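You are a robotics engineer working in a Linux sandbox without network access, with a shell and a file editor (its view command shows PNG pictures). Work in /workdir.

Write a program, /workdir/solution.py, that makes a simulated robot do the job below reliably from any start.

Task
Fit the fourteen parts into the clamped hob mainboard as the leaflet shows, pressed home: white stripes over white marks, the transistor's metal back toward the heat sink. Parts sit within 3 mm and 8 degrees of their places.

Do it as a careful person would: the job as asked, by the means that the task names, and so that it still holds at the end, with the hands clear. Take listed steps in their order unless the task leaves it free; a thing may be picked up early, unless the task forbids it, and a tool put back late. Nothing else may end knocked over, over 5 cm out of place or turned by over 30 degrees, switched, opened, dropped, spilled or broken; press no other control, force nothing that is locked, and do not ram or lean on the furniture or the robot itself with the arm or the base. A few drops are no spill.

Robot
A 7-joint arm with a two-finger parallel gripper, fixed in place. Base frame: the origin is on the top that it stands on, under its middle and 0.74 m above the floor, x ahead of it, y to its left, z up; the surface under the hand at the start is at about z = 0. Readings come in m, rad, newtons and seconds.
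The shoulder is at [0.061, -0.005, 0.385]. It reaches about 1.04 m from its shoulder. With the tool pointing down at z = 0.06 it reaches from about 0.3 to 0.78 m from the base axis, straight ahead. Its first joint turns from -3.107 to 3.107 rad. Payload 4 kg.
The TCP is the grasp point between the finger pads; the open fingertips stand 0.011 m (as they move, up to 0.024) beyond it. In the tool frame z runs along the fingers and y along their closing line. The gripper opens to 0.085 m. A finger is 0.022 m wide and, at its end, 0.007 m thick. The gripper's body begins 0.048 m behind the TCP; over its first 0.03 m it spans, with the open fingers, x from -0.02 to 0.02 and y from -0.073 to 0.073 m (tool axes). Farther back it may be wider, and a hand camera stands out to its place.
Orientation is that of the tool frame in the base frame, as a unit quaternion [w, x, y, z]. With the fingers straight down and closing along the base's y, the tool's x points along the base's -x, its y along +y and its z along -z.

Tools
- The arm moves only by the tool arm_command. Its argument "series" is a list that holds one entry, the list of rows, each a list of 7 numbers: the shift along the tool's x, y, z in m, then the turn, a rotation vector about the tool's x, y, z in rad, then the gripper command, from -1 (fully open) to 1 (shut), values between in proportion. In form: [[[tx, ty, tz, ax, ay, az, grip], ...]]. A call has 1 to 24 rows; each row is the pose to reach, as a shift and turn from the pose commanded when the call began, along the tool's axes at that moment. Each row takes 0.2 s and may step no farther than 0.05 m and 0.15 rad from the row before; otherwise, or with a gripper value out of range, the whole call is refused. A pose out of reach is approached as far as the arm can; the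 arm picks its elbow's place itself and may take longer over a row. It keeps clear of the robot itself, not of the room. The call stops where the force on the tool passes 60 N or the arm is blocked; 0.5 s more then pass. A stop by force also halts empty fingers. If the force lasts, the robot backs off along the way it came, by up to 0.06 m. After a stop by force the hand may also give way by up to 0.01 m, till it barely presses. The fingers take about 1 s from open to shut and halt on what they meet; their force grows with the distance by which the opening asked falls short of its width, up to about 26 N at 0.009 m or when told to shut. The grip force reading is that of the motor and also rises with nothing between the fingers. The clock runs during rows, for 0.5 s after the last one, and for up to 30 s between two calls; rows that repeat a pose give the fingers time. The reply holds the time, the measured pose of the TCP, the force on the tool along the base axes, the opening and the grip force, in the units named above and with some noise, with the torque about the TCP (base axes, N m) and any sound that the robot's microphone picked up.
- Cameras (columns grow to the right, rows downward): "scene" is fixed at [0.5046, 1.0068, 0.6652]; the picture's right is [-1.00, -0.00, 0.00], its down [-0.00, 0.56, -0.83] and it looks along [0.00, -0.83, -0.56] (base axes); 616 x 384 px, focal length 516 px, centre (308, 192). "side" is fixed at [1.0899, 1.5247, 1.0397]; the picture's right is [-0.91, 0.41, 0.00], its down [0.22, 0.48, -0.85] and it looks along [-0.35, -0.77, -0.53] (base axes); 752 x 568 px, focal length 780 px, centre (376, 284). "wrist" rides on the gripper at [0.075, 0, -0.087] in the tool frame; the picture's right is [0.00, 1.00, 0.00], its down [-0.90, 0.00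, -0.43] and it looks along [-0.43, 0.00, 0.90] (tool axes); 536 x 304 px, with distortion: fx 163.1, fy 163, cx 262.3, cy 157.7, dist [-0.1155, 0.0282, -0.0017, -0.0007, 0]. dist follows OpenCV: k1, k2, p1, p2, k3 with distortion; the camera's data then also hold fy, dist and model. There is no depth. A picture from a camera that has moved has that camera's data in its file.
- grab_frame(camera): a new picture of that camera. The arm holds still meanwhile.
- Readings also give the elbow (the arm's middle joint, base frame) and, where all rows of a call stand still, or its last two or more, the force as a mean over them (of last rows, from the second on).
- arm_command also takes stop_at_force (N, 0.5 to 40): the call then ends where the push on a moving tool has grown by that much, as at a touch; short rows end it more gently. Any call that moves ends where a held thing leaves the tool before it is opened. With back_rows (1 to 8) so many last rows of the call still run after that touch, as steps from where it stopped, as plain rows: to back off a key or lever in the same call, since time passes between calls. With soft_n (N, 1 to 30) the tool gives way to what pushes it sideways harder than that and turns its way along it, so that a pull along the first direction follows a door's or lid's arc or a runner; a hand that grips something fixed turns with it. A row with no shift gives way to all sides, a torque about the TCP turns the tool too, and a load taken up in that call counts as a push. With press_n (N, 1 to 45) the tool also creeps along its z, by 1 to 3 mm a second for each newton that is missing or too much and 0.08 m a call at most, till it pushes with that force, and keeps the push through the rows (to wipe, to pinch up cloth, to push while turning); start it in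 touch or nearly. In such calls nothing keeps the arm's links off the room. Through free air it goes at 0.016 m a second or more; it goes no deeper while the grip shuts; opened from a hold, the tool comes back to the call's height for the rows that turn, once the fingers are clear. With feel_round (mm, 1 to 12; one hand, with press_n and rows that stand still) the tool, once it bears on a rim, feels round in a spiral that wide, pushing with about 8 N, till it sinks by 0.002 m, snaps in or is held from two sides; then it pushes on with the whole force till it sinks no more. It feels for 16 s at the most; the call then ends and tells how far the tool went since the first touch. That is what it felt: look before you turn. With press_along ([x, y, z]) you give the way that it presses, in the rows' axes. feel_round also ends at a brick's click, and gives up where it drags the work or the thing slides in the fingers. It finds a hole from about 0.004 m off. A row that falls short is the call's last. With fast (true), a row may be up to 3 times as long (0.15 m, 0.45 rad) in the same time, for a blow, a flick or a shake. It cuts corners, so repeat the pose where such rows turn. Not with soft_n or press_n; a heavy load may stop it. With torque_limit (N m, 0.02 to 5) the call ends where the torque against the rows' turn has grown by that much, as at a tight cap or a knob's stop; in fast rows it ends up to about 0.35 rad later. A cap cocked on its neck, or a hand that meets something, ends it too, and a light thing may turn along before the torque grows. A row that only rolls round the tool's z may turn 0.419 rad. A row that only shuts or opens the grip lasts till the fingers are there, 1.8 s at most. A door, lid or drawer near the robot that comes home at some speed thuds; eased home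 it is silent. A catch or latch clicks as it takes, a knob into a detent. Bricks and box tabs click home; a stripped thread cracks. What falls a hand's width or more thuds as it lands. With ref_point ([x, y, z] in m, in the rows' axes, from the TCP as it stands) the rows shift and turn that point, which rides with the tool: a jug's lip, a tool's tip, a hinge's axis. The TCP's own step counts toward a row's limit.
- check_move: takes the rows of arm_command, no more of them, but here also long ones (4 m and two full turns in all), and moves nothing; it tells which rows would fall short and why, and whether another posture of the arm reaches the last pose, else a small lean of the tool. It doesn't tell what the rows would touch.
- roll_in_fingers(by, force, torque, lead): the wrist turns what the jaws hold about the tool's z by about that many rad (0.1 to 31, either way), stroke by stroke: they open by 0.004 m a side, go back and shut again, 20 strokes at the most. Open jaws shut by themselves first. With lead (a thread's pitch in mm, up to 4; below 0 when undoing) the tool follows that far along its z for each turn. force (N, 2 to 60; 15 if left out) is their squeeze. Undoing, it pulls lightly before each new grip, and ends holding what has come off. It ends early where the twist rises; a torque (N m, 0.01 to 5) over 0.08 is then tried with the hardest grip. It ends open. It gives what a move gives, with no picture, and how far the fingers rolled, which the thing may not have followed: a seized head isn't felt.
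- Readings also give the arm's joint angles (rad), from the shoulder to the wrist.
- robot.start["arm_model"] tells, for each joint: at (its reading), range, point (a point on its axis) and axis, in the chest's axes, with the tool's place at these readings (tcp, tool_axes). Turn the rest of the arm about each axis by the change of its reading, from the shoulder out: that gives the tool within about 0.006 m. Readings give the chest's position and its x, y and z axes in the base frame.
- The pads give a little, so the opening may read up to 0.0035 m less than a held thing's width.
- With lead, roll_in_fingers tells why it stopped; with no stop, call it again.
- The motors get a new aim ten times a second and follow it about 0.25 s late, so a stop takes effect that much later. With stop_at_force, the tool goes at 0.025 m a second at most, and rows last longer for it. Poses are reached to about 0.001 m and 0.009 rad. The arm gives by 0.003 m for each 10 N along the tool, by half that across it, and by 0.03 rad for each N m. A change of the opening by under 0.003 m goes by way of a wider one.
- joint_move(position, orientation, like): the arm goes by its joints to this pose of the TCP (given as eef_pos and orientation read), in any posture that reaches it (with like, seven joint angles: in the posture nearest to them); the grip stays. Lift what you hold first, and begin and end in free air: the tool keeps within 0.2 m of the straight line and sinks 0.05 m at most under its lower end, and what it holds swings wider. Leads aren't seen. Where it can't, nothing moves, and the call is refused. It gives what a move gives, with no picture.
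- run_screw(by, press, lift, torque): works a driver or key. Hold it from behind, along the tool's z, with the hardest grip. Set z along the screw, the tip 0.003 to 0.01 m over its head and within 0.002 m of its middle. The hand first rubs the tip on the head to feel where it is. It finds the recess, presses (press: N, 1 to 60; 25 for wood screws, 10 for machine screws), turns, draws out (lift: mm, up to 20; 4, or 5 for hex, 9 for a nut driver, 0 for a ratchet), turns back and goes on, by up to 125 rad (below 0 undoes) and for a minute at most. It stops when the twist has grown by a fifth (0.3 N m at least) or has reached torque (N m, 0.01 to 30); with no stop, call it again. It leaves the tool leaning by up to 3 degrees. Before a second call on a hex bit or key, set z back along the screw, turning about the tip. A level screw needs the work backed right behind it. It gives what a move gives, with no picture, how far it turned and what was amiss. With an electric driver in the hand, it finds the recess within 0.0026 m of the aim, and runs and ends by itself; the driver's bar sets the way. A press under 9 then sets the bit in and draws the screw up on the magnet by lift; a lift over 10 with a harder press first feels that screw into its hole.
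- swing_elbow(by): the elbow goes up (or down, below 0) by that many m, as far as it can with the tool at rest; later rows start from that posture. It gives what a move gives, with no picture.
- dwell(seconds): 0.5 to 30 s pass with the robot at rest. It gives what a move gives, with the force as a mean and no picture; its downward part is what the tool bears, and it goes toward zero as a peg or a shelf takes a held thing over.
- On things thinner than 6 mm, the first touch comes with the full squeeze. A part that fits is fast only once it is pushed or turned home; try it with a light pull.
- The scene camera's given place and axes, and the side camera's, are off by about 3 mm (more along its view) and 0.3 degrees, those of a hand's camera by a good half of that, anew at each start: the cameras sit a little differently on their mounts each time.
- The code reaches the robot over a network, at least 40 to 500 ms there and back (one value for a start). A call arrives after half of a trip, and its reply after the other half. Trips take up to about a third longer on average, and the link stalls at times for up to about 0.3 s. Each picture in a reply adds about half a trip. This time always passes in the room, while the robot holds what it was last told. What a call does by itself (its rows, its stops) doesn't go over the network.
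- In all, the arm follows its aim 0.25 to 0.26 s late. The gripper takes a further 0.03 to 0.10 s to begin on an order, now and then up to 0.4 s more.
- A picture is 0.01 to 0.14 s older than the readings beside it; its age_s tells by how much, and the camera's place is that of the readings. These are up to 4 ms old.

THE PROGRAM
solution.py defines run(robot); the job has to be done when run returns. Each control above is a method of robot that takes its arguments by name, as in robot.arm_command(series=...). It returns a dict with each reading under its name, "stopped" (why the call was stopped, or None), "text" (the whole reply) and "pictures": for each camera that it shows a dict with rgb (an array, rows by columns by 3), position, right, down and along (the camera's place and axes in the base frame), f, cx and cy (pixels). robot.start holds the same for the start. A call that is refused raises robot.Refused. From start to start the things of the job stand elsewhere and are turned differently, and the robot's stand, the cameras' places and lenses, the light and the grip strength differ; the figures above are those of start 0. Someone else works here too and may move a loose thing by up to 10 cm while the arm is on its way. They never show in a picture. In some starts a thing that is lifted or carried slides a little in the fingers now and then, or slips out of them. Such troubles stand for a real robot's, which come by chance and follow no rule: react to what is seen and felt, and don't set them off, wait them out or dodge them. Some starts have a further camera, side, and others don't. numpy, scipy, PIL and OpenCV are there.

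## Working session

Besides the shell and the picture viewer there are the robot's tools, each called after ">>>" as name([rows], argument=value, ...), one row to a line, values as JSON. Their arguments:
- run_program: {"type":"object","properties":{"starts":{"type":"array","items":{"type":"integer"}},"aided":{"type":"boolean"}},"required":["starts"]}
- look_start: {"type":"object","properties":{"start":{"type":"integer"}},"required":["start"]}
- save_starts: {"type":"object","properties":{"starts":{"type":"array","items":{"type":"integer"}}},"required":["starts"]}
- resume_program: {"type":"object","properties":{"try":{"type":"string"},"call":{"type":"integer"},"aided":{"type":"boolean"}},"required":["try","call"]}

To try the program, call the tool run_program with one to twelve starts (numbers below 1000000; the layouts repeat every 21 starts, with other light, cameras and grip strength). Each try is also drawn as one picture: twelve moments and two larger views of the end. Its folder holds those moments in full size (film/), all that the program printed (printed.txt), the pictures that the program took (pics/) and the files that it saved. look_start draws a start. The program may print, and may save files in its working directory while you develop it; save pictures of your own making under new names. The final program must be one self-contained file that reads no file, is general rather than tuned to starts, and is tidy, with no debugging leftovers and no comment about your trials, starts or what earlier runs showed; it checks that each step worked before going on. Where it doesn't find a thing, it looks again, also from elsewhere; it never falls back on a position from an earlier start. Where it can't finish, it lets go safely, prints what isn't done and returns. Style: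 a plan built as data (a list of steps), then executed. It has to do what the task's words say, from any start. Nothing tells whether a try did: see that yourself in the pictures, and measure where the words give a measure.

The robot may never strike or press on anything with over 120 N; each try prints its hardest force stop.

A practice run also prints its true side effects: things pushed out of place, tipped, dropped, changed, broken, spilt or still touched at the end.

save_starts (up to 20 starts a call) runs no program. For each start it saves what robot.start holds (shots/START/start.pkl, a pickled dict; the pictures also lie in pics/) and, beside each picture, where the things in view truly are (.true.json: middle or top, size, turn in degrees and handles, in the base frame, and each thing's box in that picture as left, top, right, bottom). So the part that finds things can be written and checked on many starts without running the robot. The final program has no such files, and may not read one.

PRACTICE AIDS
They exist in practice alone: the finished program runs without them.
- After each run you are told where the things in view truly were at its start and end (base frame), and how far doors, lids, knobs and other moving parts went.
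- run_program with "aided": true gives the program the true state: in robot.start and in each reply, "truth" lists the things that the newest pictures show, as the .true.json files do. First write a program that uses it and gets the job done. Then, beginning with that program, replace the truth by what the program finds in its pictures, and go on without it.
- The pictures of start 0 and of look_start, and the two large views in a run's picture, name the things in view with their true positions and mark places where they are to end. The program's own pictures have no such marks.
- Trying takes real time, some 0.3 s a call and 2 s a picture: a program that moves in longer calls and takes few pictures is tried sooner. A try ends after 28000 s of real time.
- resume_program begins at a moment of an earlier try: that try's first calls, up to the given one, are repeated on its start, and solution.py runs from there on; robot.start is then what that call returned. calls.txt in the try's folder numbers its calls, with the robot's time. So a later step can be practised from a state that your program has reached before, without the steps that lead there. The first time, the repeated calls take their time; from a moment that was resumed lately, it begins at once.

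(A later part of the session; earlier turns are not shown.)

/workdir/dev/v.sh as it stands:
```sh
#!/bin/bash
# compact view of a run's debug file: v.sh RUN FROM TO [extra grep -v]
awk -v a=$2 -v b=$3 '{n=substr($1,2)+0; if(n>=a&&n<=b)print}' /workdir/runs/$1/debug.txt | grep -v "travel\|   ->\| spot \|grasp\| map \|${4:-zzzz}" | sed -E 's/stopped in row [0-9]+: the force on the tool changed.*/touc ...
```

```bash
cd /workdir && dev/v.sh 014_start6 0 520 "descend\|slide" | head -170
```

```text
#3 board 0.81 [ 0.225 -0.332 0.02 ]
#11 NOWAY 0
#11 NO TRAVEL [-0.072 -0.176 0. ] [0. 0. 1.] None
#30 CAL [ 0.230 -0.332 0.02 ] [-1.447 1.370 3.537 -2.017 0.873 -2.472] 0.906
#55 errors []
#55 SURVEY 137.4 10 [] 45
#55 NOWAY 5
#55 NO TRAVEL [ 0.497 -0.444 0.020] [0. 0. 1.8] None
#56 NOWAY 5
#56 NO TRAVEL [ 0.497 -0.444 0.020] [-0.068 -0.997 0.8 ] None
#60 inspect heat sink 1 (0.69,0.9,0.172,False,'at [-270.6,115.8,22] up [0,0,1] yaw -164','ERR [-0.3,-1.7,0] dyaw 0 tilt 0/0')
#65 inspect heat sink 3 (0.65,0.89,0.193,False,'at [-270.5,115.1,22] up [0,0,1] yaw -165','ERR [-0.4,-1,0] dyaw 0 tilt 0/0')
#65 move heat sink plug_in 12.8 4.3 0.028 0.004 [[0,1,0],[0,0,-1]] at [-56,42,36] up [0,0,1] yaw 0
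#68 hover 0.751 0.036 0.036
#73 shut 0.028 0.028 [-0.243 0.014 -0.165 ] [ 0.29 0.2 -0.05]
#74 DETOUR 5 0.11 [-0.82 1.12 -0.06 1.1 0.07 0.92 -2.13] [-0.72 0.89 0.46 1.9 -0.75 0.53 1.7 ]
#82 inhand heat sink [ 0. -0.6 -0.4] dyaw 0 tilt 0 toolz [ 0. -0. -1.] match None
#85 touch [-0.4 0.2 7.2] True
#86 firm [-0.3 -0. 1.4] 
#101 inspect transistor 3 (0.53,0.5,0.099,False,'at [-326.4,-0.4,24.5] up [0,0,1] yaw -2','ERR [0.7,-0.5,-0.5] dyaw -1 tilt 0/0')
#101 move transistor plug_in 12.0 3.5 0.016 0.004 [[1,0,0],[0,0,-1]] at [-82,23,30.5] up [0,0,1] yaw 0
#106 hover 0.483 0.024 0.024
#111 shut 0.016 0.016 [-0.132 0.208 -0.634] [-0.24 0.01 -0.04]
#115 inhand transistor [ 0.4 -0.8 0.1] dyaw 0 tilt 1 toolz [-0. 0. -1.] match 0.107
#118 touch [0.4 0.4 5.7] True
#119 firm [0.3 0.4 0.3] 
#134 inspect rectifier 3 (0.52,0.57,0.056,False,'at [279.4,-92.3,24] up [0,0,1] yaw 16','ERR [0.1,-0.6,0] dyaw 0 tilt 0/0')
#134 RELOCATED fuse at [322.2,-156.8,3.1] up [0,0,1] yaw -163 ERR [-30.6,242.9,0.1] dyaw 52 tilt 0/0
#134 move rectifier plug_in 10.4 2.8 0.03 0.004 [[1,0,0],[0,-0.3,-1]] at [-36,23,30] up [0,0,1] yaw 0
#137 hover 0.685 0.038 0.038
#141 shut 0.030 0.03 [ 0.065 0.465 -0.361] [ 0.09 -0.13 0.18]
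#145 inhand rectifier [ 0.4 -0.4 0.1] dyaw 0 tilt 0 toolz [ 0. -0.3 -1. ] match 0.586
#147 touch [-0.6 0.2 7.2] True
#149 firm [ 0.6 0.1 -0.2] 
#156 DETOUR 3 0.08 [-1.52 0.94 0.45 1.94 -0.89 0.48 1.45] [-2.06 1.06 -0. 1.61 -0.68 0.91 -0.54]
#162 NOWAY 7
#162 NO TRAVEL [-0.039 -0.508 0.008] [ 0.992 -0.124 0.8 ] None
#163 inspect black capacitor 2 (0.59,0.59,0.055,False,'at [269.2,175,8.5] up [0,1,0] yaw 81','ERR [0.7,0.6,-0.5] dyaw 178 tilt 89/90')
#163 NO VIEW [-0.039 -0.507 0.008] [-0.124 -0.992 0.8 ]
#163 DETOUR 3 0.13 [-2.04 1. 0.04 1.62 -0.68 0.97 -0.55] [-1.16 1.15 0.76 2.1 0.52 -0.43 1.66]
#169 inspect black capacitor 3 (0.54,0.52,0.044,False,'at [269.6,175.2,8.5] up [0,1,0] yaw 82','ERR [0.4,0.4,-0.5] dyaw 179 tilt 89/90')
#169 move black capacitor set_down 3.5 3.4 0.034 0.004 [[0,0,1],[0.7,-0.7,0]] at [345,75,18] up [-1,0,0] yaw -149
#169 NOWAY 5
#169 TROUBLE the arm finds no way there
#169 DETOUR 2 0.1 [-1.15 1.13 0.77 2.12 0.55 -0.42 1.64] [-1.92 0.97 -0. 1.65 -0. 0.52 1.92]
#174 NOWAY 6
#174 NO TRAVEL [-0.039 -0.507 0.008] [-0.990 0.137 0.8 ] None
#175 NOWAY 7
#175 NO TRAVEL [-0.039 -0.507 0.008] [ 0.990 -0.137 0.8 ] None
#176 inspect black capacitor 1 (0.63,0.65,0.03,False,'at [270,175.7,8.5] up [0,1,0] yaw 82','ERR [0,0,-0.5] dyaw 179 tilt 89/90')
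#176 NO VIEW [-0.04 -0.507 0.008] [-0.137 -0.990 0.8 ]
#176 DETOUR 2 0.1 [-1.94 0.85 -0.03 1.66 0.04 0.64 1.9 ] [-1.39 1.01 0.41 2.1 -0.21 -0.37 2.54]
#181 inspect black capacitor 2 (0.53,0.54,0.031,False,'at [270,176.8,8.5] up [0,1,0] yaw 82','ERR [-0.1,-1.1,-0.5] dyaw 179 tilt 89/90')
#181 move black capacitor set_down 3.2 3.4 0.034 0.004 [[0,0,-1],[0.7,-0.7,0]] at [345,75,18] up [-1,0,0] yaw -149
#181 NOWAY 4
#181 TROUBLE the arm finds no way there
#181 DETOUR 2 0.1 [-1.36 1.01 0.45 2.12 -0.14 -0.36 2.45] [-1.92 0.97 0. 1.65 -0. 0.52 1.92]
#186 NOWAY 6
#186 NO TRAVEL [-0.040 -0.508 0.008] [-0.992 0.125 0.8 ] None
#187 NOWAY 7
#187 NO TRAVEL [-0.040 -0.508 0.008] [ 0.992 -0.125 0.8 ] None
#188 inspect black capacitor 1 (0.64,0.64,0.031,False,'at [269.9,175.8,8.5] up [0,1,0] yaw 82','ERR [0,-0.1,-0.5] dyaw 179 tilt 89/90')
#188 NO VIEW [-0.039 -0.507 0.008] [-0.125 -0.992 0.8 ]
#188 DETOUR 2 0.1 [-1.94 0.85 -0.02 1.65 0.03 0.64 1.91] [-1.39 1.01 0.41 2.1 -0.21 -0.37 2.54]
#193 inspect black capacitor 2 (0.55,0.54,0.031,False,'at [269.8,176.8,8.5] up [0,1,0] yaw 82','ERR [0.1,-1.1,-0.5] dyaw 179 tilt 89/90')
#193 move black capacitor set_down 1.1 3.4 0.034 0.004 [[0,0,1],[0.7,-0.7,0]] at [345,75,18] up [-1,0,0] yaw -149
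#193 NOWAY 5
#193 TROUBLE the arm finds no way there
#193 DETOUR 2 0.1 [-1.37 1.01 0.44 2.11 -0.16 -0.37 2.48] [-1.92 0.97 0. 1.65 -0. 0.52 1.92]
#198 NOWAY 6
#198 NO TRAVEL [-0.039 -0.508 0.008] [-0.992 0.125 0.8 ] None
#199 NOWAY 7
#199 NO TRAVEL [-0.039 -0.508 0.008] [ 0.992 -0.125 0.8 ] None
#200 inspect black capacitor 1 (0.65,0.66,0.031,False,'at [269.9,175.8,8.5] up [0,1,0] yaw 82','ERR [0,-0.1,-0.5] dyaw 179 tilt 89/90')
#200 NO VIEW [-0.039 -0.507 0.008] [-0.125 -0.992 0.8 ]
#200 DETOUR 2 0.1 [-1.93 0.85 -0.01 1.66 0.02 0.63 1.9 ] [-1.39 1.01 0.41 2.1 -0.21 -0.37 2.54]
#205 inspect black capacitor 2 (0.54,0.55,0.034,False,'at [270,177.1,8.5] up [0,1,0] yaw 83','ERR [-0.1,-1.4,-0.5] dyaw 180 tilt 89/90')
#205 move black capacitor set_down 0.7 3.4 0.034 0.004 [[0,0,-1],[0.7,-0.7,0]] at [345,75,18] up [-1,0,0] yaw -149
#205 NOWAY 4
#205 TROUBLE the arm finds no way there
#205 DETOUR 2 0.1 [-1.36 1.02 0.46 2.11 -0.12 -0.36 2.44] [-1.92 0.97 -0. 1.65 -0. 0.52 1.92]
#211 NOWAY 6
#211 NO TRAVEL [-0.040 -0.509 0.008] [-0.993 0.116 0.8 ] None
#212 NOWAY 7
#212 NO TRAVEL [-0.040 -0.509 0.008] [ 0.993 -0.116 0.8 ] None
#213 inspect black capacitor 1 (0.64,0.65,0.03,False,'at [269.7,175.6,8.5] up [0,1,0] yaw 82','ERR [0.2,0.1,-0.5] dyaw 179 tilt 89/90')
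#213 NO VIEW [-0.039 -0.507 0.008] [-0.116 -0.993 0.8 ]
#213 DETOUR 2 0.1 [-1.93 0.85 0. 1.66 -0.01 0.63 1.94] [-1.4 1.01 0.41 2.1 -0.21 -0.37 2.54]
#218 inspect black capacitor 2 (0.54,0.53,0.032,False,'at [269.8,175.7,8.5] up [0,1,0] yaw 82','ERR [0.1,0,-0.5] dyaw 179 tilt 89/90')
#218 move black capacitor set_down -0.7 3.3 0.034 0.004 [[0,0,-1],[0.3,-1,0]] at [285,75,8.5] up [0,1,0] yaw 150
#218 NOWAY 9
#218 TROUBLE the arm finds no way there
#218 DETOUR 2 0.1 [-1.37 1.01 0.45 2.11 -0.11 -0.36 2.44] [-1.93 0.97 -0. 1.65 -0. 0.52 1.93]
#223 NOWAY 6
#223 NO TRAVEL [-0.039 -0.507 0.008] [-0.991 0.131 0.8 ] None
#224 NOWAY 7
#224 NO TRAVEL [-0.039 -0.507 0.008] [ 0.991 -0.131 0.8 ] None
#225 inspect black capacitor 1 (0.64,0.64,0.029,False,'at [269.9,175.7,8.5] up [0,1,0] yaw 82','ERR [0.1,0,-0.5] dyaw 179 tilt 89/90')
#225 NO VIEW [-0.039 -0.507 0.008] [-0.131 -0.991 0.8 ]
#225 DETOUR 2 0.1 [-1.94 0.85 -0.02 1.65 0.02 0.64 1.91] [-1.39 1.01 0.41 2.1 -0.21 -0.37 2.54]
#230 inspect black capacitor 2 (0.55,0.54,0.031,False,'at [270,177.1,8.5] up [0,1,0] yaw 83','ERR [-0.1,-1.4,-0.5] dyaw 180 tilt 89/90')
#230 move black capacitor set_down -1.4 3.4 0.034 0.004 [[0,0,1],[0.7,-0.7,0]] at [345,75,18] up [-1,0,0] yaw -149
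#230 NOWAY 5
#230 TROUBLE the arm finds no way there
#230 DETOUR 2 0.1 [-1.36 1.01 0.46 2.11 -0.12 -0.36 2.44] [-1.92 0.97 -0. 1.65 -0. 0.52 1.92]
#235 NOWAY 6
#235 NO TRAVEL [-0.04 -0.509 0.008] [-0.993 0.115 0.8 ] None
#236 NOWAY 7
#236 NO TRAVEL [-0.04 -0.509 0.008] [ 0.993 -0.115 0.8 ] None
#237 inspect black capacitor 1 (0.64,0.64,0.031,False,'at [270,175.7,8.5] up [0,1,0] yaw 82','ERR [0,-0.1,-0.5] dyaw 179 tilt 89/90')
#237 NO VIEW [-0.04 -0.507 0.008] [-0.115 -0.993 0.8 ]
#237 DETOUR 2 0.1 [-1.92 0.85 0. 1.65 -0. 0.65 1.93] [-1.4 1.01 0.41 2.1 -0.21 -0.37 2.54]
#242 inspect black capacitor 2 (0.53,0.53,0.03,False,'at [270.1,176.8,8.5] up [0,1,0] yaw 83','ERR [-0.1,-1.1,-0.5] dyaw 180 tilt 89/90')
#242 move black capacitor set_down -1.8 3.4 0.034 0.004 [[0,0,-1],[0.7,-0.7,0]] at [345,75,18] up [-1,0,0] yaw -149
#242 NOWAY 4
#242 TROUBLE the arm finds no way there
#242 DETOUR 2 0.1 [-1.36 1.01 0.45 2.11 -0.12 -0.36 2.45] [-1.92 0.97 0. 1.65 -0. 0.52 1.92]
#247 NOWAY 6
#247 NO TRAVEL [-0.040 -0.508 0.008] [-0.992 0.120 0.8 ] None
#248 NOWAY 7
#248 NO TRAVEL [-0.040 -0.508 0.008] [ 0.992 -0.120 0.8 ] None
#249 inspect black capacitor 1 (0.64,0.63,0.027,False,'at [270,175.4,8.5] up [0,1,0] yaw 82','ERR [-0.1,0.3,-0.5] dyaw 179 tilt 89/90')
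#249 NO VIEW [-0.04 -0.507 0.008] [-0.120 -0.992 0.8 ]
#249 DETOUR 2 0.1 [-1.95 0.85 -0.03 1.65 0.03 0.64 1.92] [-1.4 1.01 0.41 2.1 -0.21 -0.37 2.54]
#254 inspect black capacitor 2 (0.53,0.52,0.034,False,'at [269.9,175.5,8.5] up [0,1,0] yaw 82','ERR [0,0.2,-0.5] dyaw 179 tilt 89/90')
#254 move black capacitor set_down -3.2 3.3 0.034 0.004 [[0,0,-1],[0.3,-1,0]] at [285,75,8.5] up [0,1,0] yaw 150
#254 NOWAY 9
#254 TROUBLE the arm finds no way there
#254 DETOUR 2 0.1 [-1.36 1.01 0.45 2.11 -0.13 -0.35 2.45] [-1.93 0.97 -0. 1.65 -0. 0.52 1.93]
#259 NOWAY 6
#259 NO TRAVEL [-0.04 -0.507 0.008] [-0.990 0.137 0.8 ] None
#260 NOWAY 7
#260 NO TRAVEL [-0.04 -0.507 0.008] [ 0.990 -0.137 0.8 ] None
#261 inspect black capacitor 1 (0.64,0.64,0.03,False,'at [269.9,175.5,8.5] up [0,1,0] yaw 82','ERR [0,0.2,-0.5] dyaw 179 tilt 89/90')
#261 NO VIEW [-0.039 -0.507 0.008] [-0.137 -0.990 0.8 ]
#261 DETOUR 2 0.1 [-1.94 0.85 -0.02 1.66 0.03 0.63 1.91] [-1.39 1.01 0.41 2.1 -0.21 -0.37 2.54]
#266 inspect black capacitor 2 (0.55,0.54,0.034,False,'at [269.9,175.6,8.5] up [0,1,0] yaw 82','ERR [0.1,0.1,-0.5] dyaw 179 tilt 89/90')
#266 move black capacitor set_down -4.0 3.4 0.034 0.004 [[0,0,1],[0.7,-0.7,0]] at [345,75,18] up [-1,0,0] yaw -149
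#266 NOWAY 5
#266 TROUBLE the arm finds no way there
#266 DETOUR 2 0.1 [-1.37 1.01 0.44 2.11 -0.14 -0.36 2.47] [-1.93 0.97 0. 1.65 -0. 0.52 1.93]
#271 NOWAY 6
#271 NO TRAVEL [-0.039 -0.507 0.008] [-0.991 0.128 0.8 ] None
#272 NOWAY 7
#272 NO TRAVEL [-0.039 -0.507 0.008] [ 0.991 -0.128 0.8 ] None
#273 inspect black capacitor 1 (0.63,0.65,0.029,False,'at [270,175.6,8.5] up [0,1,0] yaw 82','ERR [-0.1,0,-0.5] dyaw 179 tilt 89/90')
#273 NO VIEW [-0.04 -0.507 0.008] [-0.128 -0.991 0.8 ]
#273 DETOUR 2 0.1 [-1.94 0.85 -0.02 1.65 0.03 0.64 1.9 ] [-1.39 1.01 0.41 2.1 -0.21 -0.37 2.54]
#278 inspect black capacitor 2 (0.54,0.54,0.029,False,'at [270,177,8.5] up [0,1,0] yaw 83','ERR [-0.1,-1.3,-0.5] dyaw 180 tilt 89/90')
#278 move black capacitor set_down -4.3 3.4 0.034 0.004 [[0,0,-1],[0.7,-0.7,0]] at [345,75,18] up [-1,0,0] yaw -149
#278 NOWAY 4
#278 TROUBLE the arm finds no way there
#278 DETOUR 2 0.1 [-1.37 1.01 0.45 2.12 -0.13 -0.37 2.44] [-1.92 0.97 -0. 1.65 -0. 0.52 1.92]
#283 NOWAY 6
#283 NO TRAVEL [-0.04 -0.508 0.008] [-0.992 0.120 0.8 ] None
#284 NOWAY 7
#284 NO TRAVEL [-0.04 -0.508 0.008] [ 0.992 -0.120 0.8 ] None
#285 inspect black capacitor 1 (0.64,0.65,0.029,False,'at [269.7,175.6,8.5] up [0,1,0] yaw 82','ERR [0.3,0.1,-0.5] dyaw 179 tilt 89/90')
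#285 NO VIEW [-0.039 -0.507 0.008] [-0.120 -0.992 0.8 ]
#285 DETOUR 2 0.1 [-1.94 0.85 -0.02 1.65 0.03 0.64 1.9 ] [-1.39 1.01 0.41 2.1 -0.21 -0.37 2.54]
#290 inspect black capacitor 2 (0.54,0.53,0.032,False,'at [269.9,176.8,8.5] up [0,1,0] yaw 83','ERR [0.1,-1.1,-0.5] dyaw 180 tilt 89/90')
#290 move black capacitor set_down -5.8 3.2 0.034 0.004 [[0,0,-1],[0.3,-1,0]] at [285,75,8.5] up [0,1,0] yaw 150
#290 NOWAY 9
#290 TROUBLE the arm finds no way there
#290 DETOUR 2 0.1 [-1.36 1.01 0.46 2.11 -0.1 -0.36 2.43] [-1.92 0.97 -0. 1.65 -0. 0.52 1.92]
#295 NOWAY 6
#295 NO TRAVEL [-0.039 -0.508 0.008] [-0.993 0.115 0.8 ] None
#296 NOWAY 7
#296 NO TRAVEL [-0.039 -0.508 0.008] [ 0.993 -0.115 0.8 ] None
#297 inspect black capacitor 1 (0.64,0.64,0.029,False,'at [269.9,175.6,8.5] up [0,1,0] yaw 82','ERR [0.1,0.1,-0.5] dyaw 179 tilt 89/90')
```

```bash
cd /workdir && cat src/g_scene.py src/g_travel.py
```

```text
# ---------------------------------------------------------------- what stands where

WORKPLACE = (1.5, 0.9)
UNSEEN_HEIGHT = 0.09  # a thin, shiny top doesn't show, so unknown things count as this tall
COME_IN_FOAM = ('transistor', 'rectifier', 'control card')
SEARCH_ORDER = ('yellow capacitor', 'blue can', 'purple can', 'ring choke', 'transformer', 'heat sink', 'control card',
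                'black capacitor', 'grey capacitor', 'rectifier', 'relay', 'transistor', 'buzzer', 'fuse')


class Scene:
    def __init__(self):
        self.parts, self.clutter = parts_list(), []
        self.table = Thing([block('table', 4000, 4000, -30, 0)], frame())
        self.board = Thing(board_solids())
        self.foams, self.tall = [], [Thing(stand_solids(), frame())]

    def things(self, but=()):
        """All that stands on the table, as far as its place is known."""
        return [thing for thing in (self.board, *self.foams, *self.tall, *self.parts) if thing.pose is not None and thing not in but]

    def obstacles(self, but=()):
        return Obstacles([box for thing in self.things(but) for box in thing.boxes()] + self.clutter)

    def floor(self, height=0.0):
        """The board's frame, at this height over the table."""
        return frame(self.board.pose[:3, :3], (*self.board.pose[:2, 3], height))

    def seats(self, part):
        return [self.board.pose @ frame(turn(angle * DEG * Z), part.seat) for angle in part.turns]

    def loose(self):
        return [part for part in self.parts if not part.fitted]

    def loose_near(self, pose, part, within):
        """The other loose parts that come this close to the part at this pose, the nearest first."""
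        box = Obstacles([(pose @ frame(at=part.middle), part.size / 2)])
        others = [(box.distances(apply(other.pose, other.skin)).min(), other) for other in self.loose()
                  if other is not part and other.pose is not None]
        return [other for room, other in sorted(others, key=lambda item: item[0]) if room < within]

    def ground(self, points, but=None):
        """The height of what a thing would rest on at these points."""
        heights = np.zeros(points.shape[:-1])
        fitted = [part for part in self.parts if part.fitted and part is not but]
        for pose, half in self.board.boxes()[:2] + [thing.boxes()[0] for thing in self.foams + fitted]:
            heights[(np.abs(apply(inverse(pose), points)[..., :2]) < half[:2]).all(-1)] = pose[2, 3] + half[2]
        return heights

    def on_table(self, points, margin=0.0):
        top = self.table.solids[0]
        return (apply(inverse(self.table.pose), points)[..., :2] @ top.out.T < top.offsets[:-2] - margin).all(-1)

    def map_out(self, pictures):
        """Find the table's outline, the wall, the leaflet and the foam blocks; tells whether all are there."""
        unhidden = [np.float32(picture.render([self.table, self.tall[0]])[1] == 'table') for picture in pictures]

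        def shows(points, paint):
            seen = np.array([np.where(picture.sample(points, mask) > 0.99, likeness(picture.sample(points), paint) > 1.5, np.nan)
                             for picture, mask in zip(pictures, unhidden)])
            return np.nansum(seen, 0), np.isfinite(seen).sum(0)

        def pink(points):
            count, views = shows(points, 'pink')
            return (2 * count - views) / np.maximum(views, 1)

        def covered(points):
            count, views = shows(points, 'table')
            return np.where(count > 0, -1, (views > 0) * self.on_table(points))

        sheet = Sheet(self.floor(), WORKPLACE, 5 * MM)
        green = cv2.morphologyEx(np.uint8(shows(sheet.points, 'table')[0] > 0), cv2.MORPH_OPEN, np.ones((9, 9)))
        if not green.any():
            return False
        outline = sheet.local(cv2.approxPolyDP(cv2.convexHull(cv2.findNonZero(green)), 2, True)[:, 0])
        self.table = Thing([Solid('table', outline / MM, -30, 0)], self.floor())
        self.foams = [Thing(foam_solids(), pose) for vote, pose in find_rectangles(pink, self.floor(FOAM_TOP), WORKPLACE, FOAM_SIZE, 3) if vote > 0.55]
        vote, foot = find_rectangles(covered, self.floor() @ frame(at=0.25 * Y), (1.0, 0.5), LEAFLET_FOOT, 1, np.arange(-30, 31, 5) * DEG)[0]
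        face = foot @ frame(turn(-LEAFLET_SLANT * X), -Y * LEAFLET_FOOT[1] / 2)
        wall = Thing([block('any', 3000, 100, 0, 900, y=outline[:, 1].max() / MM + 50)], self.floor())
        self.tall[1:] = [wall, Thing(leaflet_solids(), face)]
        debug('map', round(vote, 2), apply(inverse(self.floor()), foot[:3, 3]), len(self.foams))
        return vote > 0.4 and len(self.foams) == 2

    def judge(self, part, place, pictures, count=3, thorough=True):
        """The part's pose near this place as the pictures show it, or None if they don't show the place."""
        views = views_of(part, place, pictures, [self.table, *self.things([part])], count)
        levels = np.unique(self.ground(place + np.vstack([0 * Z, tube_skin(part.radius / 2, [0], 8)]), part))
        return estimate(part, place, views, levels, self.obstacles([part]), thorough) if views else None

    def match(self, part, pose, pictures):
        """How well the pictures agree with the part at this pose, or None if they don't show it."""
        views = views_of(part, apply(pose, part.middle), pictures, [self.table, *self.things([part])], 3)
        tallies = [view.tally(pose[None], view.shown(pose, part.fine)) for view in views]
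        return sum((value * cover).sum() for value, cover in tallies) / (sum(cover.sum() for _, cover in tallies) + 1) if views else None

    def spot(self, pictures, parts, least=0.1, around=None, span=WORKPLACE):
        """Give a rough pose to those of these parts that the pictures show where nothing known stands."""
        sheet = Sheet(self.floor() if around is None else frame(at=around * (1, 1, 0)), span, 2.5 * MM)
        ground = self.ground(sheet.points)
        points = np.dstack([sheet.points[..., :2], ground + 5 * MM])
        shares, total = dict.fromkeys(PAINTS, 0), 3
        for picture in pictures:
            depth, paints = picture.render([self.table, *self.things()])
            rays = picture.pose[:3, 3] - points
            distance = np.linalg.norm(rays, axis=-1)
            weight = np.float32((picture.sample(points, depth * (paints != 'any')) > distance - 5 * MM) * rays[..., 2] / distance ** 3)
            for paint, purity in purities(picture.rgb, backdrop(picture.rgb, paints)).items():
                shares[paint] += weight * np.nan_to_num(picture.sample(points, purity))
            total += weight
        near = 1 / (1 + (np.maximum(np.linalg.norm(points - self.board.pose[:3, 3], axis=-1) - 0.4, 0) / 0.1) ** 2)
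        room = Obstacles([box for thing in self.tall for box in thing.boxes()]).distances(points.reshape(-1, 3)).min(0)
        near *= np.clip(room.reshape(ground.shape) / (12 * MM), 0, 1)
        in_foam = cv2.erode(np.uint8(np.abs(ground - FOAM_TOP) < MM), np.ones((11, 11)))
        for part in sorted(parts, key=lambda part: SEARCH_ORDER.index(part.name)):
            prior = near * (1 + 1.5 * in_foam * (part.name in COME_IN_FOAM))
            for place in part.missed:
                prior = prior * np.where(np.linalg.norm((points - place)[..., :2], axis=-1) < part.radius + 5 * MM, 0.4, 1)
            self.pick_out(part, pictures, sheet, sum(shares[paint] for paint in part.telling) / total, prior, ground, least)

    def pick_out(self, part, pictures, sheet, evidence, prior, ground, least):
        """Put the part on that patch of its colour which it fits best."""
        inner, outer = np.prod(np.sort(part.size)[1:]) ** 0.5 / 4 / sheet.cell, 1.3 * part.radius / sheet.cell
        votes = prior * (cv2.GaussianBlur(evidence, (0, 0), inner) - cv2.GaussianBlur(evidence, (0, 0), outer))
        for other in self.loose():
            if other.pose is not None:
                cells = sheet.cells(apply(inverse(sheet.pose) @ other.pose, other.hull))
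                cv2.fillConvexPoly(votes, cv2.convexHull(np.int32(cells.round())), 0)
        cells = [cell for vote, cell in sheet.peaks(votes, part.radius + 5 * MM, 7) if vote > max(least / 2, 0.3 * votes.max())]
        if part.lost_at is not None:
            cells.append(np.unravel_index(np.linalg.norm(sheet.points - part.lost_at, axis=-1).argmin(), votes.shape)[::-1])
        found = []
        for x, y in cells:
            guess = self.judge(part, np.r_[sheet.points[y, x, :2], ground[y, x] + part.size.min() / 2], pictures, thorough=False)
            if guess and guess.fit > least and guess.match > 2 * least - 0.3 and votes[y, x] != 0:
                found.append((prior[y, x] * guess.merit, guess, votes[y, x]))
        debug('spot', part.name, [(round(float(v), 2), round(g.match, 2), round(float(r), 2), round(g.fit, 2), apply(inverse(self.floor()), g.pose[:3, 3]).round(3)[:2].tolist()) for r, g, v in found])
        if found:
            part.pose, part.lost_at = max(found, key=lambda item: item[0])[1].pose, None

    def mistaken(self, part, guess, pictures):
        """Tells whether another loose part explains the pictures clearly better than this guess; it is then put there."""
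        place, part.pose = apply(guess.pose, part.middle), None
        for other in self.loose():
            if other is not part and 0.6 < other.radius / part.radius < 1.7:
                rival = self.judge(other, place, pictures, thorough=False)
                if rival and rival.match > max(guess.match + 0.1, 0.4) and rival.merit > max(guess.merit, 0.25):
                    other.pose = rival.pose
                    return True
        part.pose = guess.pose
        return False

    def find_clutter(self, pictures):
        """Box in whatever else stands about: columns that look strange and that no picture sees through."""
        sheet, sights = Sheet(self.floor(), WORKPLACE, 5 * MM), []
        for picture in pictures:
            depth, paints = picture.render([self.table, *self.things()])
            strange = np.uint8(backdrop(picture.rgb, paints) < 1)
            plain = 1 - cv2.dilate(strange | np.uint8(paints == 'any'), np.ones((4, 4)))
            sights.append((picture, depth * plain, cv2.dilate(cv2.erode(strange, np.ones((2, 2))), np.ones((5, 5)))))
        ground = self.ground(sheet.points)
        known = Obstacles([box for thing in self.things(self.foams) for box in thing.boxes()])
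        room = np.array([known.distances(row).min(0) for row in np.dstack([sheet.points[..., :2], ground + 5 * MM])])
        standing, heights = self.on_table(sheet.points, 0.03) & (room > 12 * MM), np.zeros(ground.shape)
        for rise in np.arange(5, 120, 10) * MM:
            points = np.dstack([sheet.points[..., :2], ground + rise])
            through = sum(picture.sample(points, depth) > np.linalg.norm(points - picture.pose[:3, 3], axis=-1)
                          for picture, depth, _ in sights)
            odd = sum(picture.sample(points, strange) > 0.5 for picture, _, strange in sights)
            standing &= (through == 0) & (odd > (rise < 0.01))
            heights[standing] = ground[standing] + (rise + 10 * MM if rise < 0.11 else 0.3)
        raised = cv2.erode(np.uint8(ground > 0), np.ones((5, 5))) > 0
        bare = cv2.erode(np.uint8(ground == 0), np.ones((5, 5))) > 0
        _, labels, stats, _ = cv2.connectedComponentsWithStats(np.uint8(bare & (heights > 0)))
        heights = np.where((labels > 0) & (stats[labels, cv2.CC_STAT_AREA] > 4), np.maximum(heights, UNSEEN_HEIGHT), heights * raised)
        self.clutter = []
        for row, line in enumerate(heights.reshape(len(heights) // 2, 2, -1, 2).max((1, 3))):
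            for height, run in itertools.groupby(range(len(line)), line.__getitem__):
                if height:
                    run = list(run)
                    middle = sheet.place((run[0] + run[-1] + 0.5, 2 * row + 0.5)) + Z * height / 2
                    self.clutter.append((frame(sheet.pose[:3, :3], middle), np.array([len(run) * sheet.cell, sheet.cell, height / 2])))

# ---------------------------------------------------------------- travelling and looking

def route(arm, goal, joints, obstacles, points, calm=0):
    """Tool poses from the arm's aim up, across and down to the goal, turning as the joints would on the way there.

    On a calm route the tool stands upright and at an easy reach for most of the way."""
    kinematics = arm.kinematics
    start, end = kinematics.bearing(arm.aim), kinematics.bearing(goal)

    def attitude(share):
        T = kinematics.forward(arm.joints + share * (joints - arm.joints))[0]
        return turn(-kinematics.bearing(T)[0] * Z) @ T[:3, :3]

    first, last = (turn_vector(attitude(share).T @ turn(-bearing[0] * Z) @ T[:3, :3])
                   for share, bearing, T in ((0, start, arm.aim), (1, end, goal)))
    length = max(gap(arm.aim, goal)[0], 0.2 * np.abs(joints - arm.joints).max()) + 0.3 * calm
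    shares, path = np.linspace(0, 1, 3 + int(length / 0.015)), []
    for share in shares:
        bearing = start + share * (end - start)
        T = kinematics.pose(bearing)
        T[:3, :3] = turn(bearing[0] * Z) @ attitude(share) @ turn(first + share * (last - first))
        bearing, weight = kinematics.bearing(T), calm * min(1, 4 * share, 4 - 4 * share)
        bearing[1] += weight * (np.clip(bearing[1], 0.38, 0.62) - bearing[1])
        bearing[3:5] *= 1 - weight
        path.append(obstacles.above(kinematics.pose(bearing), points, min(0.035, 0.009 + 0.4 * length * min(share, 1 - share))))
    heights = np.array([T[2, 3] for T in path])
    for i, T in enumerate(path):
        T[2, 3] = (heights - 0.015 * np.maximum(np.abs(np.arange(len(path)) - i) - 2, 0)).max()
    rising = arm.line(arm.aim, path[0], 0.02) + [path[0]] if path[0][2, 3] > arm.aim[2, 3] + MM else []
    poses = [path[0]]
    for T, ahead in zip(path[1:], path[2:] + [None]):
        if ahead is None or len(arm.line(poses[-1], ahead, 0.04)) > 1:
            poses += arm.line(poses[-1], T, 0.04)
    if path[-1][2, 3] > goal[2, 3] + MM:
        poses += [path[-1]] * 2 + arm.line(path[-1], goal, 0.015)
    return rising, poses[1:] + [goal] * 2


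def detour(arm, goal, joints, obstacles, points):
    """Postures that lead by the joints from above the arm's aim to above the goal, clear of the obstacles."""
    kinematics = arm.kinematics
    for lifts in sorted(lattice(*[(0, 0.04, 0.09, 0.16, 0.26)] * 2), key=sum):
        tops = [obstacles.above(shifted(T, lift * Z), points, 0.03) for T, lift in zip((arm.aim, goal), lifts)]
        first, last = (kinematics.track(posture, arm.line(T, top)) for posture, T, top in zip((arm.joints, joints), (arm.aim, goal), tops))
        if first is not None and last is not None:
            postures = np.linspace(first, last, 4 * int(np.ceil(np.abs(last - first).max() / 0.8 + 0.01)) + 1)
            if all(obstacles.clearance(apply(kinematics.forward(posture)[0], points), 0.03, 2) > 0.022 for posture in postures):
                return tops[0], postures[4::4]
    return None


def travel(arm, goal, obstacles, opening=None, load=(), onward=()):
    """Take the tool to the goal clear of the obstacles, setting the opening on the way; tells whether it is there."""
    kinematics = arm.kinematics
    openings = [arm.width] if opening is None else np.linspace(arm.width, opening, 4)
    points = np.vstack([HAND, *map(finger_points, openings), np.reshape(load, (-1, 3))])
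    grip = arm.grip if opening is None else grip_for(opening)

    def sound(joints, poses):
        reached = kinematics.track(joints, [*poses, *onward])
        return reached is not None and abs(reached[4]) < 2.4 and abs(reached[2]) < 1.2 and kinematics.margin(reached) > 0.07

    def postures():
        found = [item for item in kinematics.postures(goal) if sound(item[1], [goal])]
        return [joints for _, joints in sorted(found, key=lambda item: np.linalg.norm(item[1] - arm.joints) - 6 * item[0])]

    for calm, joints in itertools.product((0, 0.6, 1), postures()[:3]):
        rising, poses = route(arm, goal, joints, obstacles, points, calm)
        if max(T[2, 3] for T in poses) < max(arm.aim[2, 3], goal[2, 3], 0.2) + 0.2 and sound(arm.joints, rising + poses):
            debug('travel', calm, len(poses), arm.joints.round(2), joints.round(2))
            if arm.follow(rising + poses, [arm.grip] * len(rising) + [grip] * len(poses)):
                return arm.rest()
            debug('SHORT', arm.joints.round(2), arm.reply['text'][:200])
            if arm.stopped:
                return False
            break
    for joints in postures():
        if plan := detour(arm, goal, joints, obstacles, points):
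            debug('DETOUR', len(plan[1]), plan[0][2, 3].round(2), arm.joints.round(2), joints.round(2))
            arm.move(plan[0], step=0.03)
            if all(arm.jump(kinematics.forward(posture)[0], posture) for posture in plan[1]):
                rising, poses = route(arm, goal, joints, obstacles, points)
                if arm.follow(rising + poses, [arm.grip] * len(rising) + [grip] * len(poses)):
                    return arm.rest()
            if arm.stopped:
                return False
    debug('NOWAY', (arm.aim, arm.joints, goal, points, list(onward), obstacles.back, obstacles.half, arm.width) if 'Fake' in str(type(arm.robot)) else len(postures()))
    return False


def viewpoint(arm, camera, target, direction, radius, distances, obstacles):
    """A tool pose from which the hand camera sees this ball from about that direction, as close as may be."""
    options = []
    ways = [unit(turn(swerve * Z) @ direction + steeper * Z)
            for swerve in (0, 0.5, -0.5) for steeper in (0, 0.6, 2)]
    if direction[2] > 0.95:
        ways = [direction] + [unit(Z + lean * turn(angle * Z) @ X) for angle in np.arange(8) * np.pi / 4 for lean in (0.3, 0.7)]
    for yaw, pitch in lattice(np.arange(16) * np.pi / 8, np.array([-15, 0, 18, 34]) * DEG):
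        R = turn(yaw * Z) @ turn(pitch * Y) @ DOWNWARD
        effort = 0.12 * gap(frame(R), arm.aim)[1]
        for way in ways:
            x, y, z = -way @ R @ camera[:3, :3]
            for distance in distances:
                extent = np.arctan(radius / distance)
                if z > 0.5 and abs(np.arctan(x / z)) < min(0.67, 1 - extent) and extent - 0.8 < np.arctan(y / z) < 0.1 - extent:
                    cost = np.log(distance) + 1.2 * np.arccos(min(way @ direction, 1)) + effort + 0.2 * abs(x / z)
                    options.append((cost, R, target + distance * way))
    sight = np.linspace(0.25, 1, 12)[:, None]
    for _, R, eye in sorted(options, key=lambda option: option[0]):
        T = frame(R, eye - R @ camera[:3, 3])
        if arm.kinematics.ease(T) > 0.15 and obstacles.shortfall(T, [LOOK_OPENING], 0.014, 0.018) <= 0 \
                and obstacles.distances(target + sight * (eye - target) + 0.004 * Z).min(initial=1) > -0.002:
            return T
    return None
```

```bash
cd /workdir && cat dev/lib.py && cat src/h_plan.py
```

```text
import sys,pickle,glob,time,os
os.environ['OPENBLAS_NUM_THREADS']='1'; os.environ['OMP_NUM_THREADS']='1'
for f in sorted(glob.glob('/workdir/src/[a-z]_*.py')): exec(compile(open(f).read(),f,'exec'))
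cv2.setNumThreads(1)
np.set_printoptions(precision=4,suppress=True,linewidth=200,legacy='1.25')
exec([l for l in open('/workdir/dev/dbg.py') if l.startswith('TN')][0])
def debug(*a): pass
RUNS=sorted(glob.glob('/workdir/runs/00[89]_*'),key=lambda r:int(r.split('start')[1])%21)
def load(run):
    L=pickle.load(open(run+'/log.pkl','rb')); gains=white_balance(np.vstack([e['pic']['rgb'] for e in L[:2]]))
    for e in L: e['P']=Picture(e['pic'],gains,Thing(hand_solids(e['width']),e['tool']))
    return L
def truth_of(L,name,i):
    for e in L[i::-1]+L[i:]:
        for t in e['truth']:
            if t['name']==name: return t
def scenery(L,board):
    out=[Thing(board_solids(),board)]; seen=[]
    for e in L:
        for t in e['truth']:
            if 'pink' in t['name'] and not any(np.linalg.norm(np.subtract(t['centre'],s))<0.05 for s in seen):
                seen.append(t['centre']); out.append(Thing([block('pink',190,146,0,14)],frame(turn(t['yaw']*DEG*Z),(*t['centre'][:2],board[2,3]-0.02))))
            if t['name']=='leaflet' and abs(apply(inverse(board),t['centre'])[0])<0.2 and not any(np.linalg.norm(np.subtract(t['centre'],s))<0.05 for s in seen):
                seen.append(t['centre']); out.append(Thing([Solid('any',[(-96,0),(96,0),(39,265)],-210,210,0)],frame(turn(t['yaw']*DEG*Z),(*t['centre'][:2],board[2,3]-0.02))))
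    return out
def overlay(P,part,pose,size=200,others=[]):
    c=apply(pose,part.centre); v=c-P.pose[:3,3]; z=unit(v); x=unit(np.cross(z,Z)) if z[2]>-0.99 else unit(np.cross(z,X)); y=np.cross(z,x)
    s=Sheet(frame(np.stack([x,y,z],1),c),(2.6*part.radius,)*2,2.6*part.radius/size)
    im=np.clip(255*(np.nan_to_num(P.sample(s.points))/200).clip(0)**0.75,0,255).astype(np.uint8)
    eye=apply(inverse(pose),P.pose[:3,3]); h=part.cast(eye,apply(inverse(pose),s.points.reshape(-1,3))-eye)
    lab=np.where(np.isfinite(h.min(0)),np.array([part.paints.index(q.paint) for q in part.solids])[h.argmin(0)]+1,0).reshape(size,size).astype(np.uint8)
    edge=(cv2.dilate(lab,np.ones((2,2)))!=cv2.erode(lab,np.ones((2,2)))); im[edge]=im[edge]*0.4+np.array([255,0,255])*0.6
    return im
def sheet(tiles,cols,name='v/a.png'):
    tiles=list(tiles)
    while len(tiles)%cols: tiles.append(np.zeros_like(tiles[0]))
    cv2.imwrite(name,np.vstack([np.hstack(tiles[i:i+cols]) for i in range(0,len(tiles),cols)])[...,::-1])

exec(''.join(l for l in open('/workdir/dev/dbg.py') if l.startswith('def pose_text')))

def note(*a): pass
def inhand(*a): pass
def truth_text(*a): return ''
def truth_off(*a): return 0
def tag(p,j): return p

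import json
class Run:
    """A program run's pictures and notes."""
    def __init__(s,name):
        s.L,s.N=pickle.load(open(f'/workdir/runs/{name}/log.pkl','rb'))
        fs=sorted(glob.glob(f'/workdir/runs/{name}/pics/*_wrist.png'),key=lambda f:int(f.split('/')[-1].split('_')[0]))[1:]
        s.files=dict(zip([i+1 for i,(n,k,r) in enumerate(s.L) if n=='grab_frame'],fs)); s.start=int(name.split('start')[1])
    def state(s,call):
        r=[r for n,k,r in s.L[:call] if 'eef_pos' in r][-1]; w,x,y,z=r['orientation']
        return frame(Rotation.from_quat([x,y,z,w]).as_matrix(),r['eef_pos']),r['width']
    def note(s,call): return ([n for n in s.N if n['call']<=call] or s.N[:1])[-1]
    def picture(s,call):
        call=min(s.files,key=lambda c:abs(c-call)); n=s.note(call); f=s.files[call]; d=json.load(open(f[:-3]+'json')); d['rgb']=cv2.imread(f)[...,::-1]
        T,w=s.state(call); return Picture(d,n['gains'],Thing(hand_solids(w),T)).mounted(n['mount'])
    def scene(s,call): return scene_of(s.note(call))
def layout(k):
    n=pickle.load(open(f'/workdir/v/scene{k}.pkl','rb')); return scene_of(n),n['start']
def scene_of(n):
        S=Scene(); S.board.pose=n['board']; S.table=Thing([Solid('table',n['table'][0]/MM,-30,0)],n['table'][1])
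        S.foams=[Thing(foam_solids(),p) for p in n['foams']]; S.clutter=n['clutter']
        S.tall[1:]=[Thing([block('any',3000,100,0,900,y=n['wall'][1]/MM)],n['tall'][1]),Thing(leaflet_solids(),n['tall'][2])]
        for p in S.parts: p.pose,p.fitted=n['poses'][p.name]
        return S


# ---------------------------------------------------------------- planning a part's next move

PLAY = 4 * MM
TIGHT_PLAY = 2 * MM
GRAZE = 0.9 * MM * Z  # the fingers may come this much nearer to what is under them
OVER_CLIPS = 10.2 * MM
STAGING_TIERS = (  # the hand's sideways rolls, the fingers' play, their clearance and the least spread of their contact
    ((0,), PLAY, 1.5 * MM, 1.5 * MM), ((0,), TIGHT_PLAY, 0.7 * MM, 0.8 * MM),
    ((8, -8, 15, -15, 22, -22), 2 * PLAY, 1.5 * MM, 1.2 * MM), ((0,), MM, -0.7 * MM, 0.6 * MM))
BARE_TABLE = Obstacles([])
FOAM_EDGE = Obstacles([(frame(at=0.1 * Y), (0.1, 0.1, FOAM_TOP))])


@dataclass
class Move:
    """A grip, the room that the fingers get on each side before they shut, and the part's pose then and at the end."""
    score: float
    grip: Grip
    play: float
    source: np.ndarray
    goal: np.ndarray


@dataclass
class Rest:
    """A way for a part to rest: its pose at a site, what stands round it there, and the moves that fit it from there."""
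    pose: np.ndarray
    around: Obstacles
    exits: list
    worth: float


class Planner:
    def __init__(self, scene, kinematics, part):
        self.scene, self.kinematics, self.part, self.obstacles = scene, kinematics, part, scene.obstacles([part])
        self.rests = {}

    def ease(self, pose, axes):
        """How well the arm reaches the part at this pose with these tool axes, and the place above it."""
        tool = pose @ frame(axes, self.part.middle - 0.015 * axes[:, 2])
        return min(self.kinematics.ease(tool), self.kinematics.ease(shifted(tool, 0.06 * Z)))

    def reaches(self, tool):
        return all(self.kinematics.postures(shifted(tool, height * Z)) for height in (0, 0.05))

    def doubt(self, axes):
        """A grip like one that has failed is tried last."""
        return 2.5 * sum(np.trace(axes.T @ other) > 2.85 for other in self.part.failed)

    def fittings(self, pose, around, reachable=True):
        """Moves from this pose straight to the seat, the best first."""
        part, options, moves = self.part, [], []
        for axes, _ in tool_axes(part, pose, (0,) if part.shape == 'rod' else (0, 15, -15, 30, -30, 45, -50, -56, -61, -65)):
            upright = 1 if part.shape == 'rod' else -axes[2, 2]
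            for seat in self.scene.seats(part) if upright > np.cos(46 * DEG) and abs(axes[2, 1]) < 0.5 or part.shape == 'rod' else ():
                if part.shape == 'rod':
                    seat = shifted(seat, Z * OVER_CLIPS) @ turned(frame(), X * np.arctan2(pose[2, 1], pose[2, 2]), part.middle)
                ease = min(self.ease(seat, axes), self.ease(pose, axes) if reachable else 1)
                if ease > 0.05:
                    options.append((3 * ease + 7 * upright - self.doubt(axes), axes, seat))
        for score, axes, seat in sorted(options, key=lambda option: -option[0]):
            if len(moves) < 6:
                grip = best_grip(part, axes, [(shifted(pose, GRAZE), around, PLAY, 1.5 * MM), (seat, self.obstacles, TIGHT_PLAY, 0.6 * MM)], 1.1 * MM)
                if grip and self.reaches(seat @ grip.hand) and (not reachable or self.reaches(pose @ grip.hand)):
                    moves.append(Move(score + grip.hold - 2 * (grip.width > 0.06), grip, PLAY, pose, seat))
        return sorted(moves, key=lambda move: -move.score)

    def slants(self):
        """The part's directions that may point up when it leans on a foam block's edge."""
        part = self.part
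        angle = (58 if part.size[1] < 8 * MM else 42) * DEG
        return [np.array([0, side * np.cos(angle), np.sin(angle)]) for side in (1, -1)
                if part.shape in ('box', 'ring') and not part.stands and part.size[2] * np.sin(angle) > FOAM_TOP + 2 * MM]

    def ways_to_rest(self, axis, on_side):
        """The part's directions that may point up when fingers closing along this axis set it down."""
        part, up = self.part, self.part.pose[2, :3]
        if part.shape == 'rod':
            return [unit(up * (0, 1, 1))]
        if part.shape == 'can':
            sides = tube_skin(1, [0], 8) if abs(axis[2]) > 0.5 else [np.cross(Z, axis), np.cross(axis, Z)]
        else:
            sides = [Y, -Y] + [X, -X] * int(part.shape == 'box' and (abs(up[0]) > 0.6 or part.size[1] > 0.01)) + self.slants()
        ends = [-Z] * int(part.shape == 'can' or not self.topples(up) and (up[2] < -0.6 or abs(up[0]) > 0.6)) + [Z] * int(part.stands and up[2] > 0.6)
        tipped = [unit(up * (1, 0, 1) + 0.6 * side * Y) for side in (1, -1) if self.topples(up)]
        return [way for way in [*sides, *ends * (not on_side)] if abs(way @ axis) < 0.1] + tipped

    def topples(self, up):
        """Tells whether the part, with this direction up, stands on a narrow side and falls flat once it is tipped."""
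        part = self.part
        return part.shape in ('box', 'ring') and abs(up[1]) < 0.6 and up[2] < 0.25 and part.size[1] < 0.5 * np.abs(up * (1, 0, 1)) @ part.size

    def rest(self, up):
        """The part set down with this direction up, on the bare table or leaning on an edge that runs along x."""
        part, R, propped = self.part, swing(up, Z), 0.3 < up[2] < 0.95
        pose = resting(part, (turn(np.pi * (propped and R[1, 2] < 0) * Z) @ R)[None], np.zeros(3), 0)[0]
        if propped:
            points = apply(pose, part.fine[0])
            pose = shifted(pose, -Y * points[points[:, 2] < FOAM_TOP, 1].max())
        around = FOAM_EDGE if propped else BARE_TABLE
        falls = abs(up[1]) > 0.3 and self.topples(up)
        exits = [] if falls else self.fittings(pose, around, False)
        leads_on = up[2] < -0.9 or up @ part.pose[2, :3] < 0.9 if part.shape == 'can' else (abs(up[1]) > 0.9 or falls) and bool(self.slants())
        worth = 0.5 * exits[0].score - 1.8 * propped - abs(up[0]) * (part.shape == 'box') if exits else -1.5 if leads_on else -4
        return Rest(pose, around, exits, worth - 2 * sum(up @ other > 0.95 for other in part.rested))

    def edges(self):
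        """Free sites along the foam blocks' edges, with y pointing into the block."""
        scene, sites = self.scene, []
        for foam, quarter, along in itertools.product(scene.foams, range(4), (0, 0.025, -0.025, 0.045, -0.045)):
            out = FOAM_SIZE[1 - quarter % 2] / 2
            site = foam.pose @ frame(turn(quarter * 90 * DEG * Z)) @ frame(at=(along, -out, -FOAM_TOP))
            room = scene.obstacles([self.part, foam]).distances(apply(site, [(0, -0.012, 0.01), (0, 0.012, 0.025)])).min()
            if room > self.part.radius + 0.012 and scene.on_table(site[:3, 3], 0.07):
                sites.append(site)
        return sites

    def spots(self):
        """Free places on the table, the best first."""
        points = Sheet(self.scene.floor(), (0.96, 0.66), 0.03).points.reshape(-1, 3)
        room = self.obstacles.distances(points + 0.01 * Z).min(0) - self.part.radius
        reach = np.linalg.norm(points[:, :2] - self.kinematics.shoulder[:2], axis=1)
        cost = (np.linalg.norm(points - self.scene.board.pose[:3, 3], axis=1) + 0.3 * np.linalg.norm(points - self.part.pose[:3, 3], axis=1)
                - 6 * np.minimum(room, 0.05) + 2 * np.maximum(np.abs(reach - 0.5) - 0.1, 0))
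        order = np.argsort(cost)
        return points[order][(self.scene.on_table(points, 0.1) & (room > 0.015))[order]][:40]

    def setting_down(self, grip, rest):
        """The best free place for this way of resting, from which one of its exits can be taken."""
        def room(pose, grip):
            tool = pose @ grip.hand
            tool = shifted(tool, (3 + 7 * abs(tool[2, 1])) * MM * Z)
            return self.obstacles.shortfall(tool, [min(grip.width + 0.02, STROKE)], 3 * MM, 6 * MM) <= 0

        found = []
        groups = [self.edges()] if rest.around is FOAM_EDGE else [[frame(turn(yaw * DEG * Z), spot) for yaw in range(0, 360, 30)] for spot in self.spots()]
        for number, sites in enumerate(groups):
            for pose in (site @ rest.pose for site in sites):
                ease = self.ease(pose, grip.hand[:3, :3])
                if ease > 0.15 and room(pose, grip):
                    distance, turning = gap(pose, self.part.pose)
                    onward = [move.score + 5 * after for move in rest.exits[:4]
                              if (after := self.ease(pose, move.grip.hand[:3, :3])) > 0.15 and room(pose, move.grip)]
                    if onward or not rest.exits:
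                        found.append((3 * ease + max(onward, default=0) - 0.15 * turning - distance - 0.03 * number, pose))
            if found and number >= 9:
                break
        return max(found, key=lambda item: item[0])[1] if found else None

    def shifts(self, on_side, rolls):
        """Ways to take the part up and lay it down, the best first; a hand rolled sideways tips the part as it shuts."""
        part, options = self.part, []
        for (axes, tilt), roll in itertools.product(tool_axes(part, part.pose, (0, 15, -15, 30, -30, 42, -42, -50, -58)), rolls):
            source = turned(part.pose, roll * DEG * np.cross(Z, part.pose[:3, :3] @ axes[:, 1]), apply(part.pose, part.middle))
            ease = self.ease(source, axes)
            for up in self.ways_to_rest(axes[:, 1], on_side) if ease > 0 else ():
                lean = np.arccos(np.clip(-axes[:, 2] @ up, -1, 1))
                if lean < 59 * DEG:
                    key = tuple(up.round(1))
                    rest = self.rests[key] = self.rests.get(key) or self.rest(up)
                    cost = (tilt * DEG) ** 2 + lean ** 2 + 0.2 * abs(roll) + 2.5 * abs(axes[2, 1]) + self.doubt(axes)
                    options.append((rest.worth + 3 * ease - cost, axes, source, rest))
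        return sorted(options, key=lambda option: -option[0])

    def staging(self, on_side=False):
        """The best move that sets the part down elsewhere, so that it can be fitted from there."""
        for worth, (rolls, play, clear, least) in itertools.product((-3, -np.inf), STAGING_TIERS):
            grips, counts = [], collections.Counter()
            for score, axes, source, rest in self.shifts(on_side, rolls):
                if len(grips) < 12 and counts[id(rest)] < 5 and rest.worth > worth:
                    places = [(shifted(source, GRAZE * clear / (1.5 * MM)), self.obstacles, play, clear), (rest.pose, rest.around, PLAY, MM)]
                    grip = best_grip(self.part, axes, places, least)
                    if grip and self.reaches(source @ grip.hand):
                        grips.append((score + 0.7 * grip.hold - 2 * (grip.width > 0.06), grip, source, rest))
                        counts[id(rest)] += 1
            for score, grip, source, rest in sorted(grips, key=lambda item: -item[0]):
                goal = self.setting_down(grip, rest)
                if goal is not None:
                    return Move(score, grip, play, source, goal)
        return None

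    def pressing(self, seat, start):
        """The tool's pose with the shut fingertips on top of the part at this seat, and the point that bears on it."""
        part, options = self.part, []
        for yaw, lean in lattice((90, -90, 0, 180), (0, 8, -8, 16, -16, 26, -26)):
            axes = turn(yaw * DEG * Z) @ DOWNWARD @ turn(lean * DEG * Y)
            tip = np.array([-np.sign(axes[2, 0].round(3)) * PAD / 2 * (part.shape in ('box', 'can')), 0, fingertip(0)])
            tool = seat @ frame(axes, part.size[2] * Z - axes @ tip)
            lack = self.obstacles.shortfall(tool, [0], 1.2 * MM, 5 * MM)
            ease = min(self.kinematics.ease(tool), self.kinematics.ease(shifted(tool, 0.04 * Z)), 0.2)
            cost = 0.004 * abs(lean) + 0.05 * (yaw in (0, 180)) + 300 * max(lack, 0) + 0.005 * gap(tool, start)[1]
            options.append((ease - cost, tool, tip))
        return max(options, key=lambda option: option[0])[1:]
```

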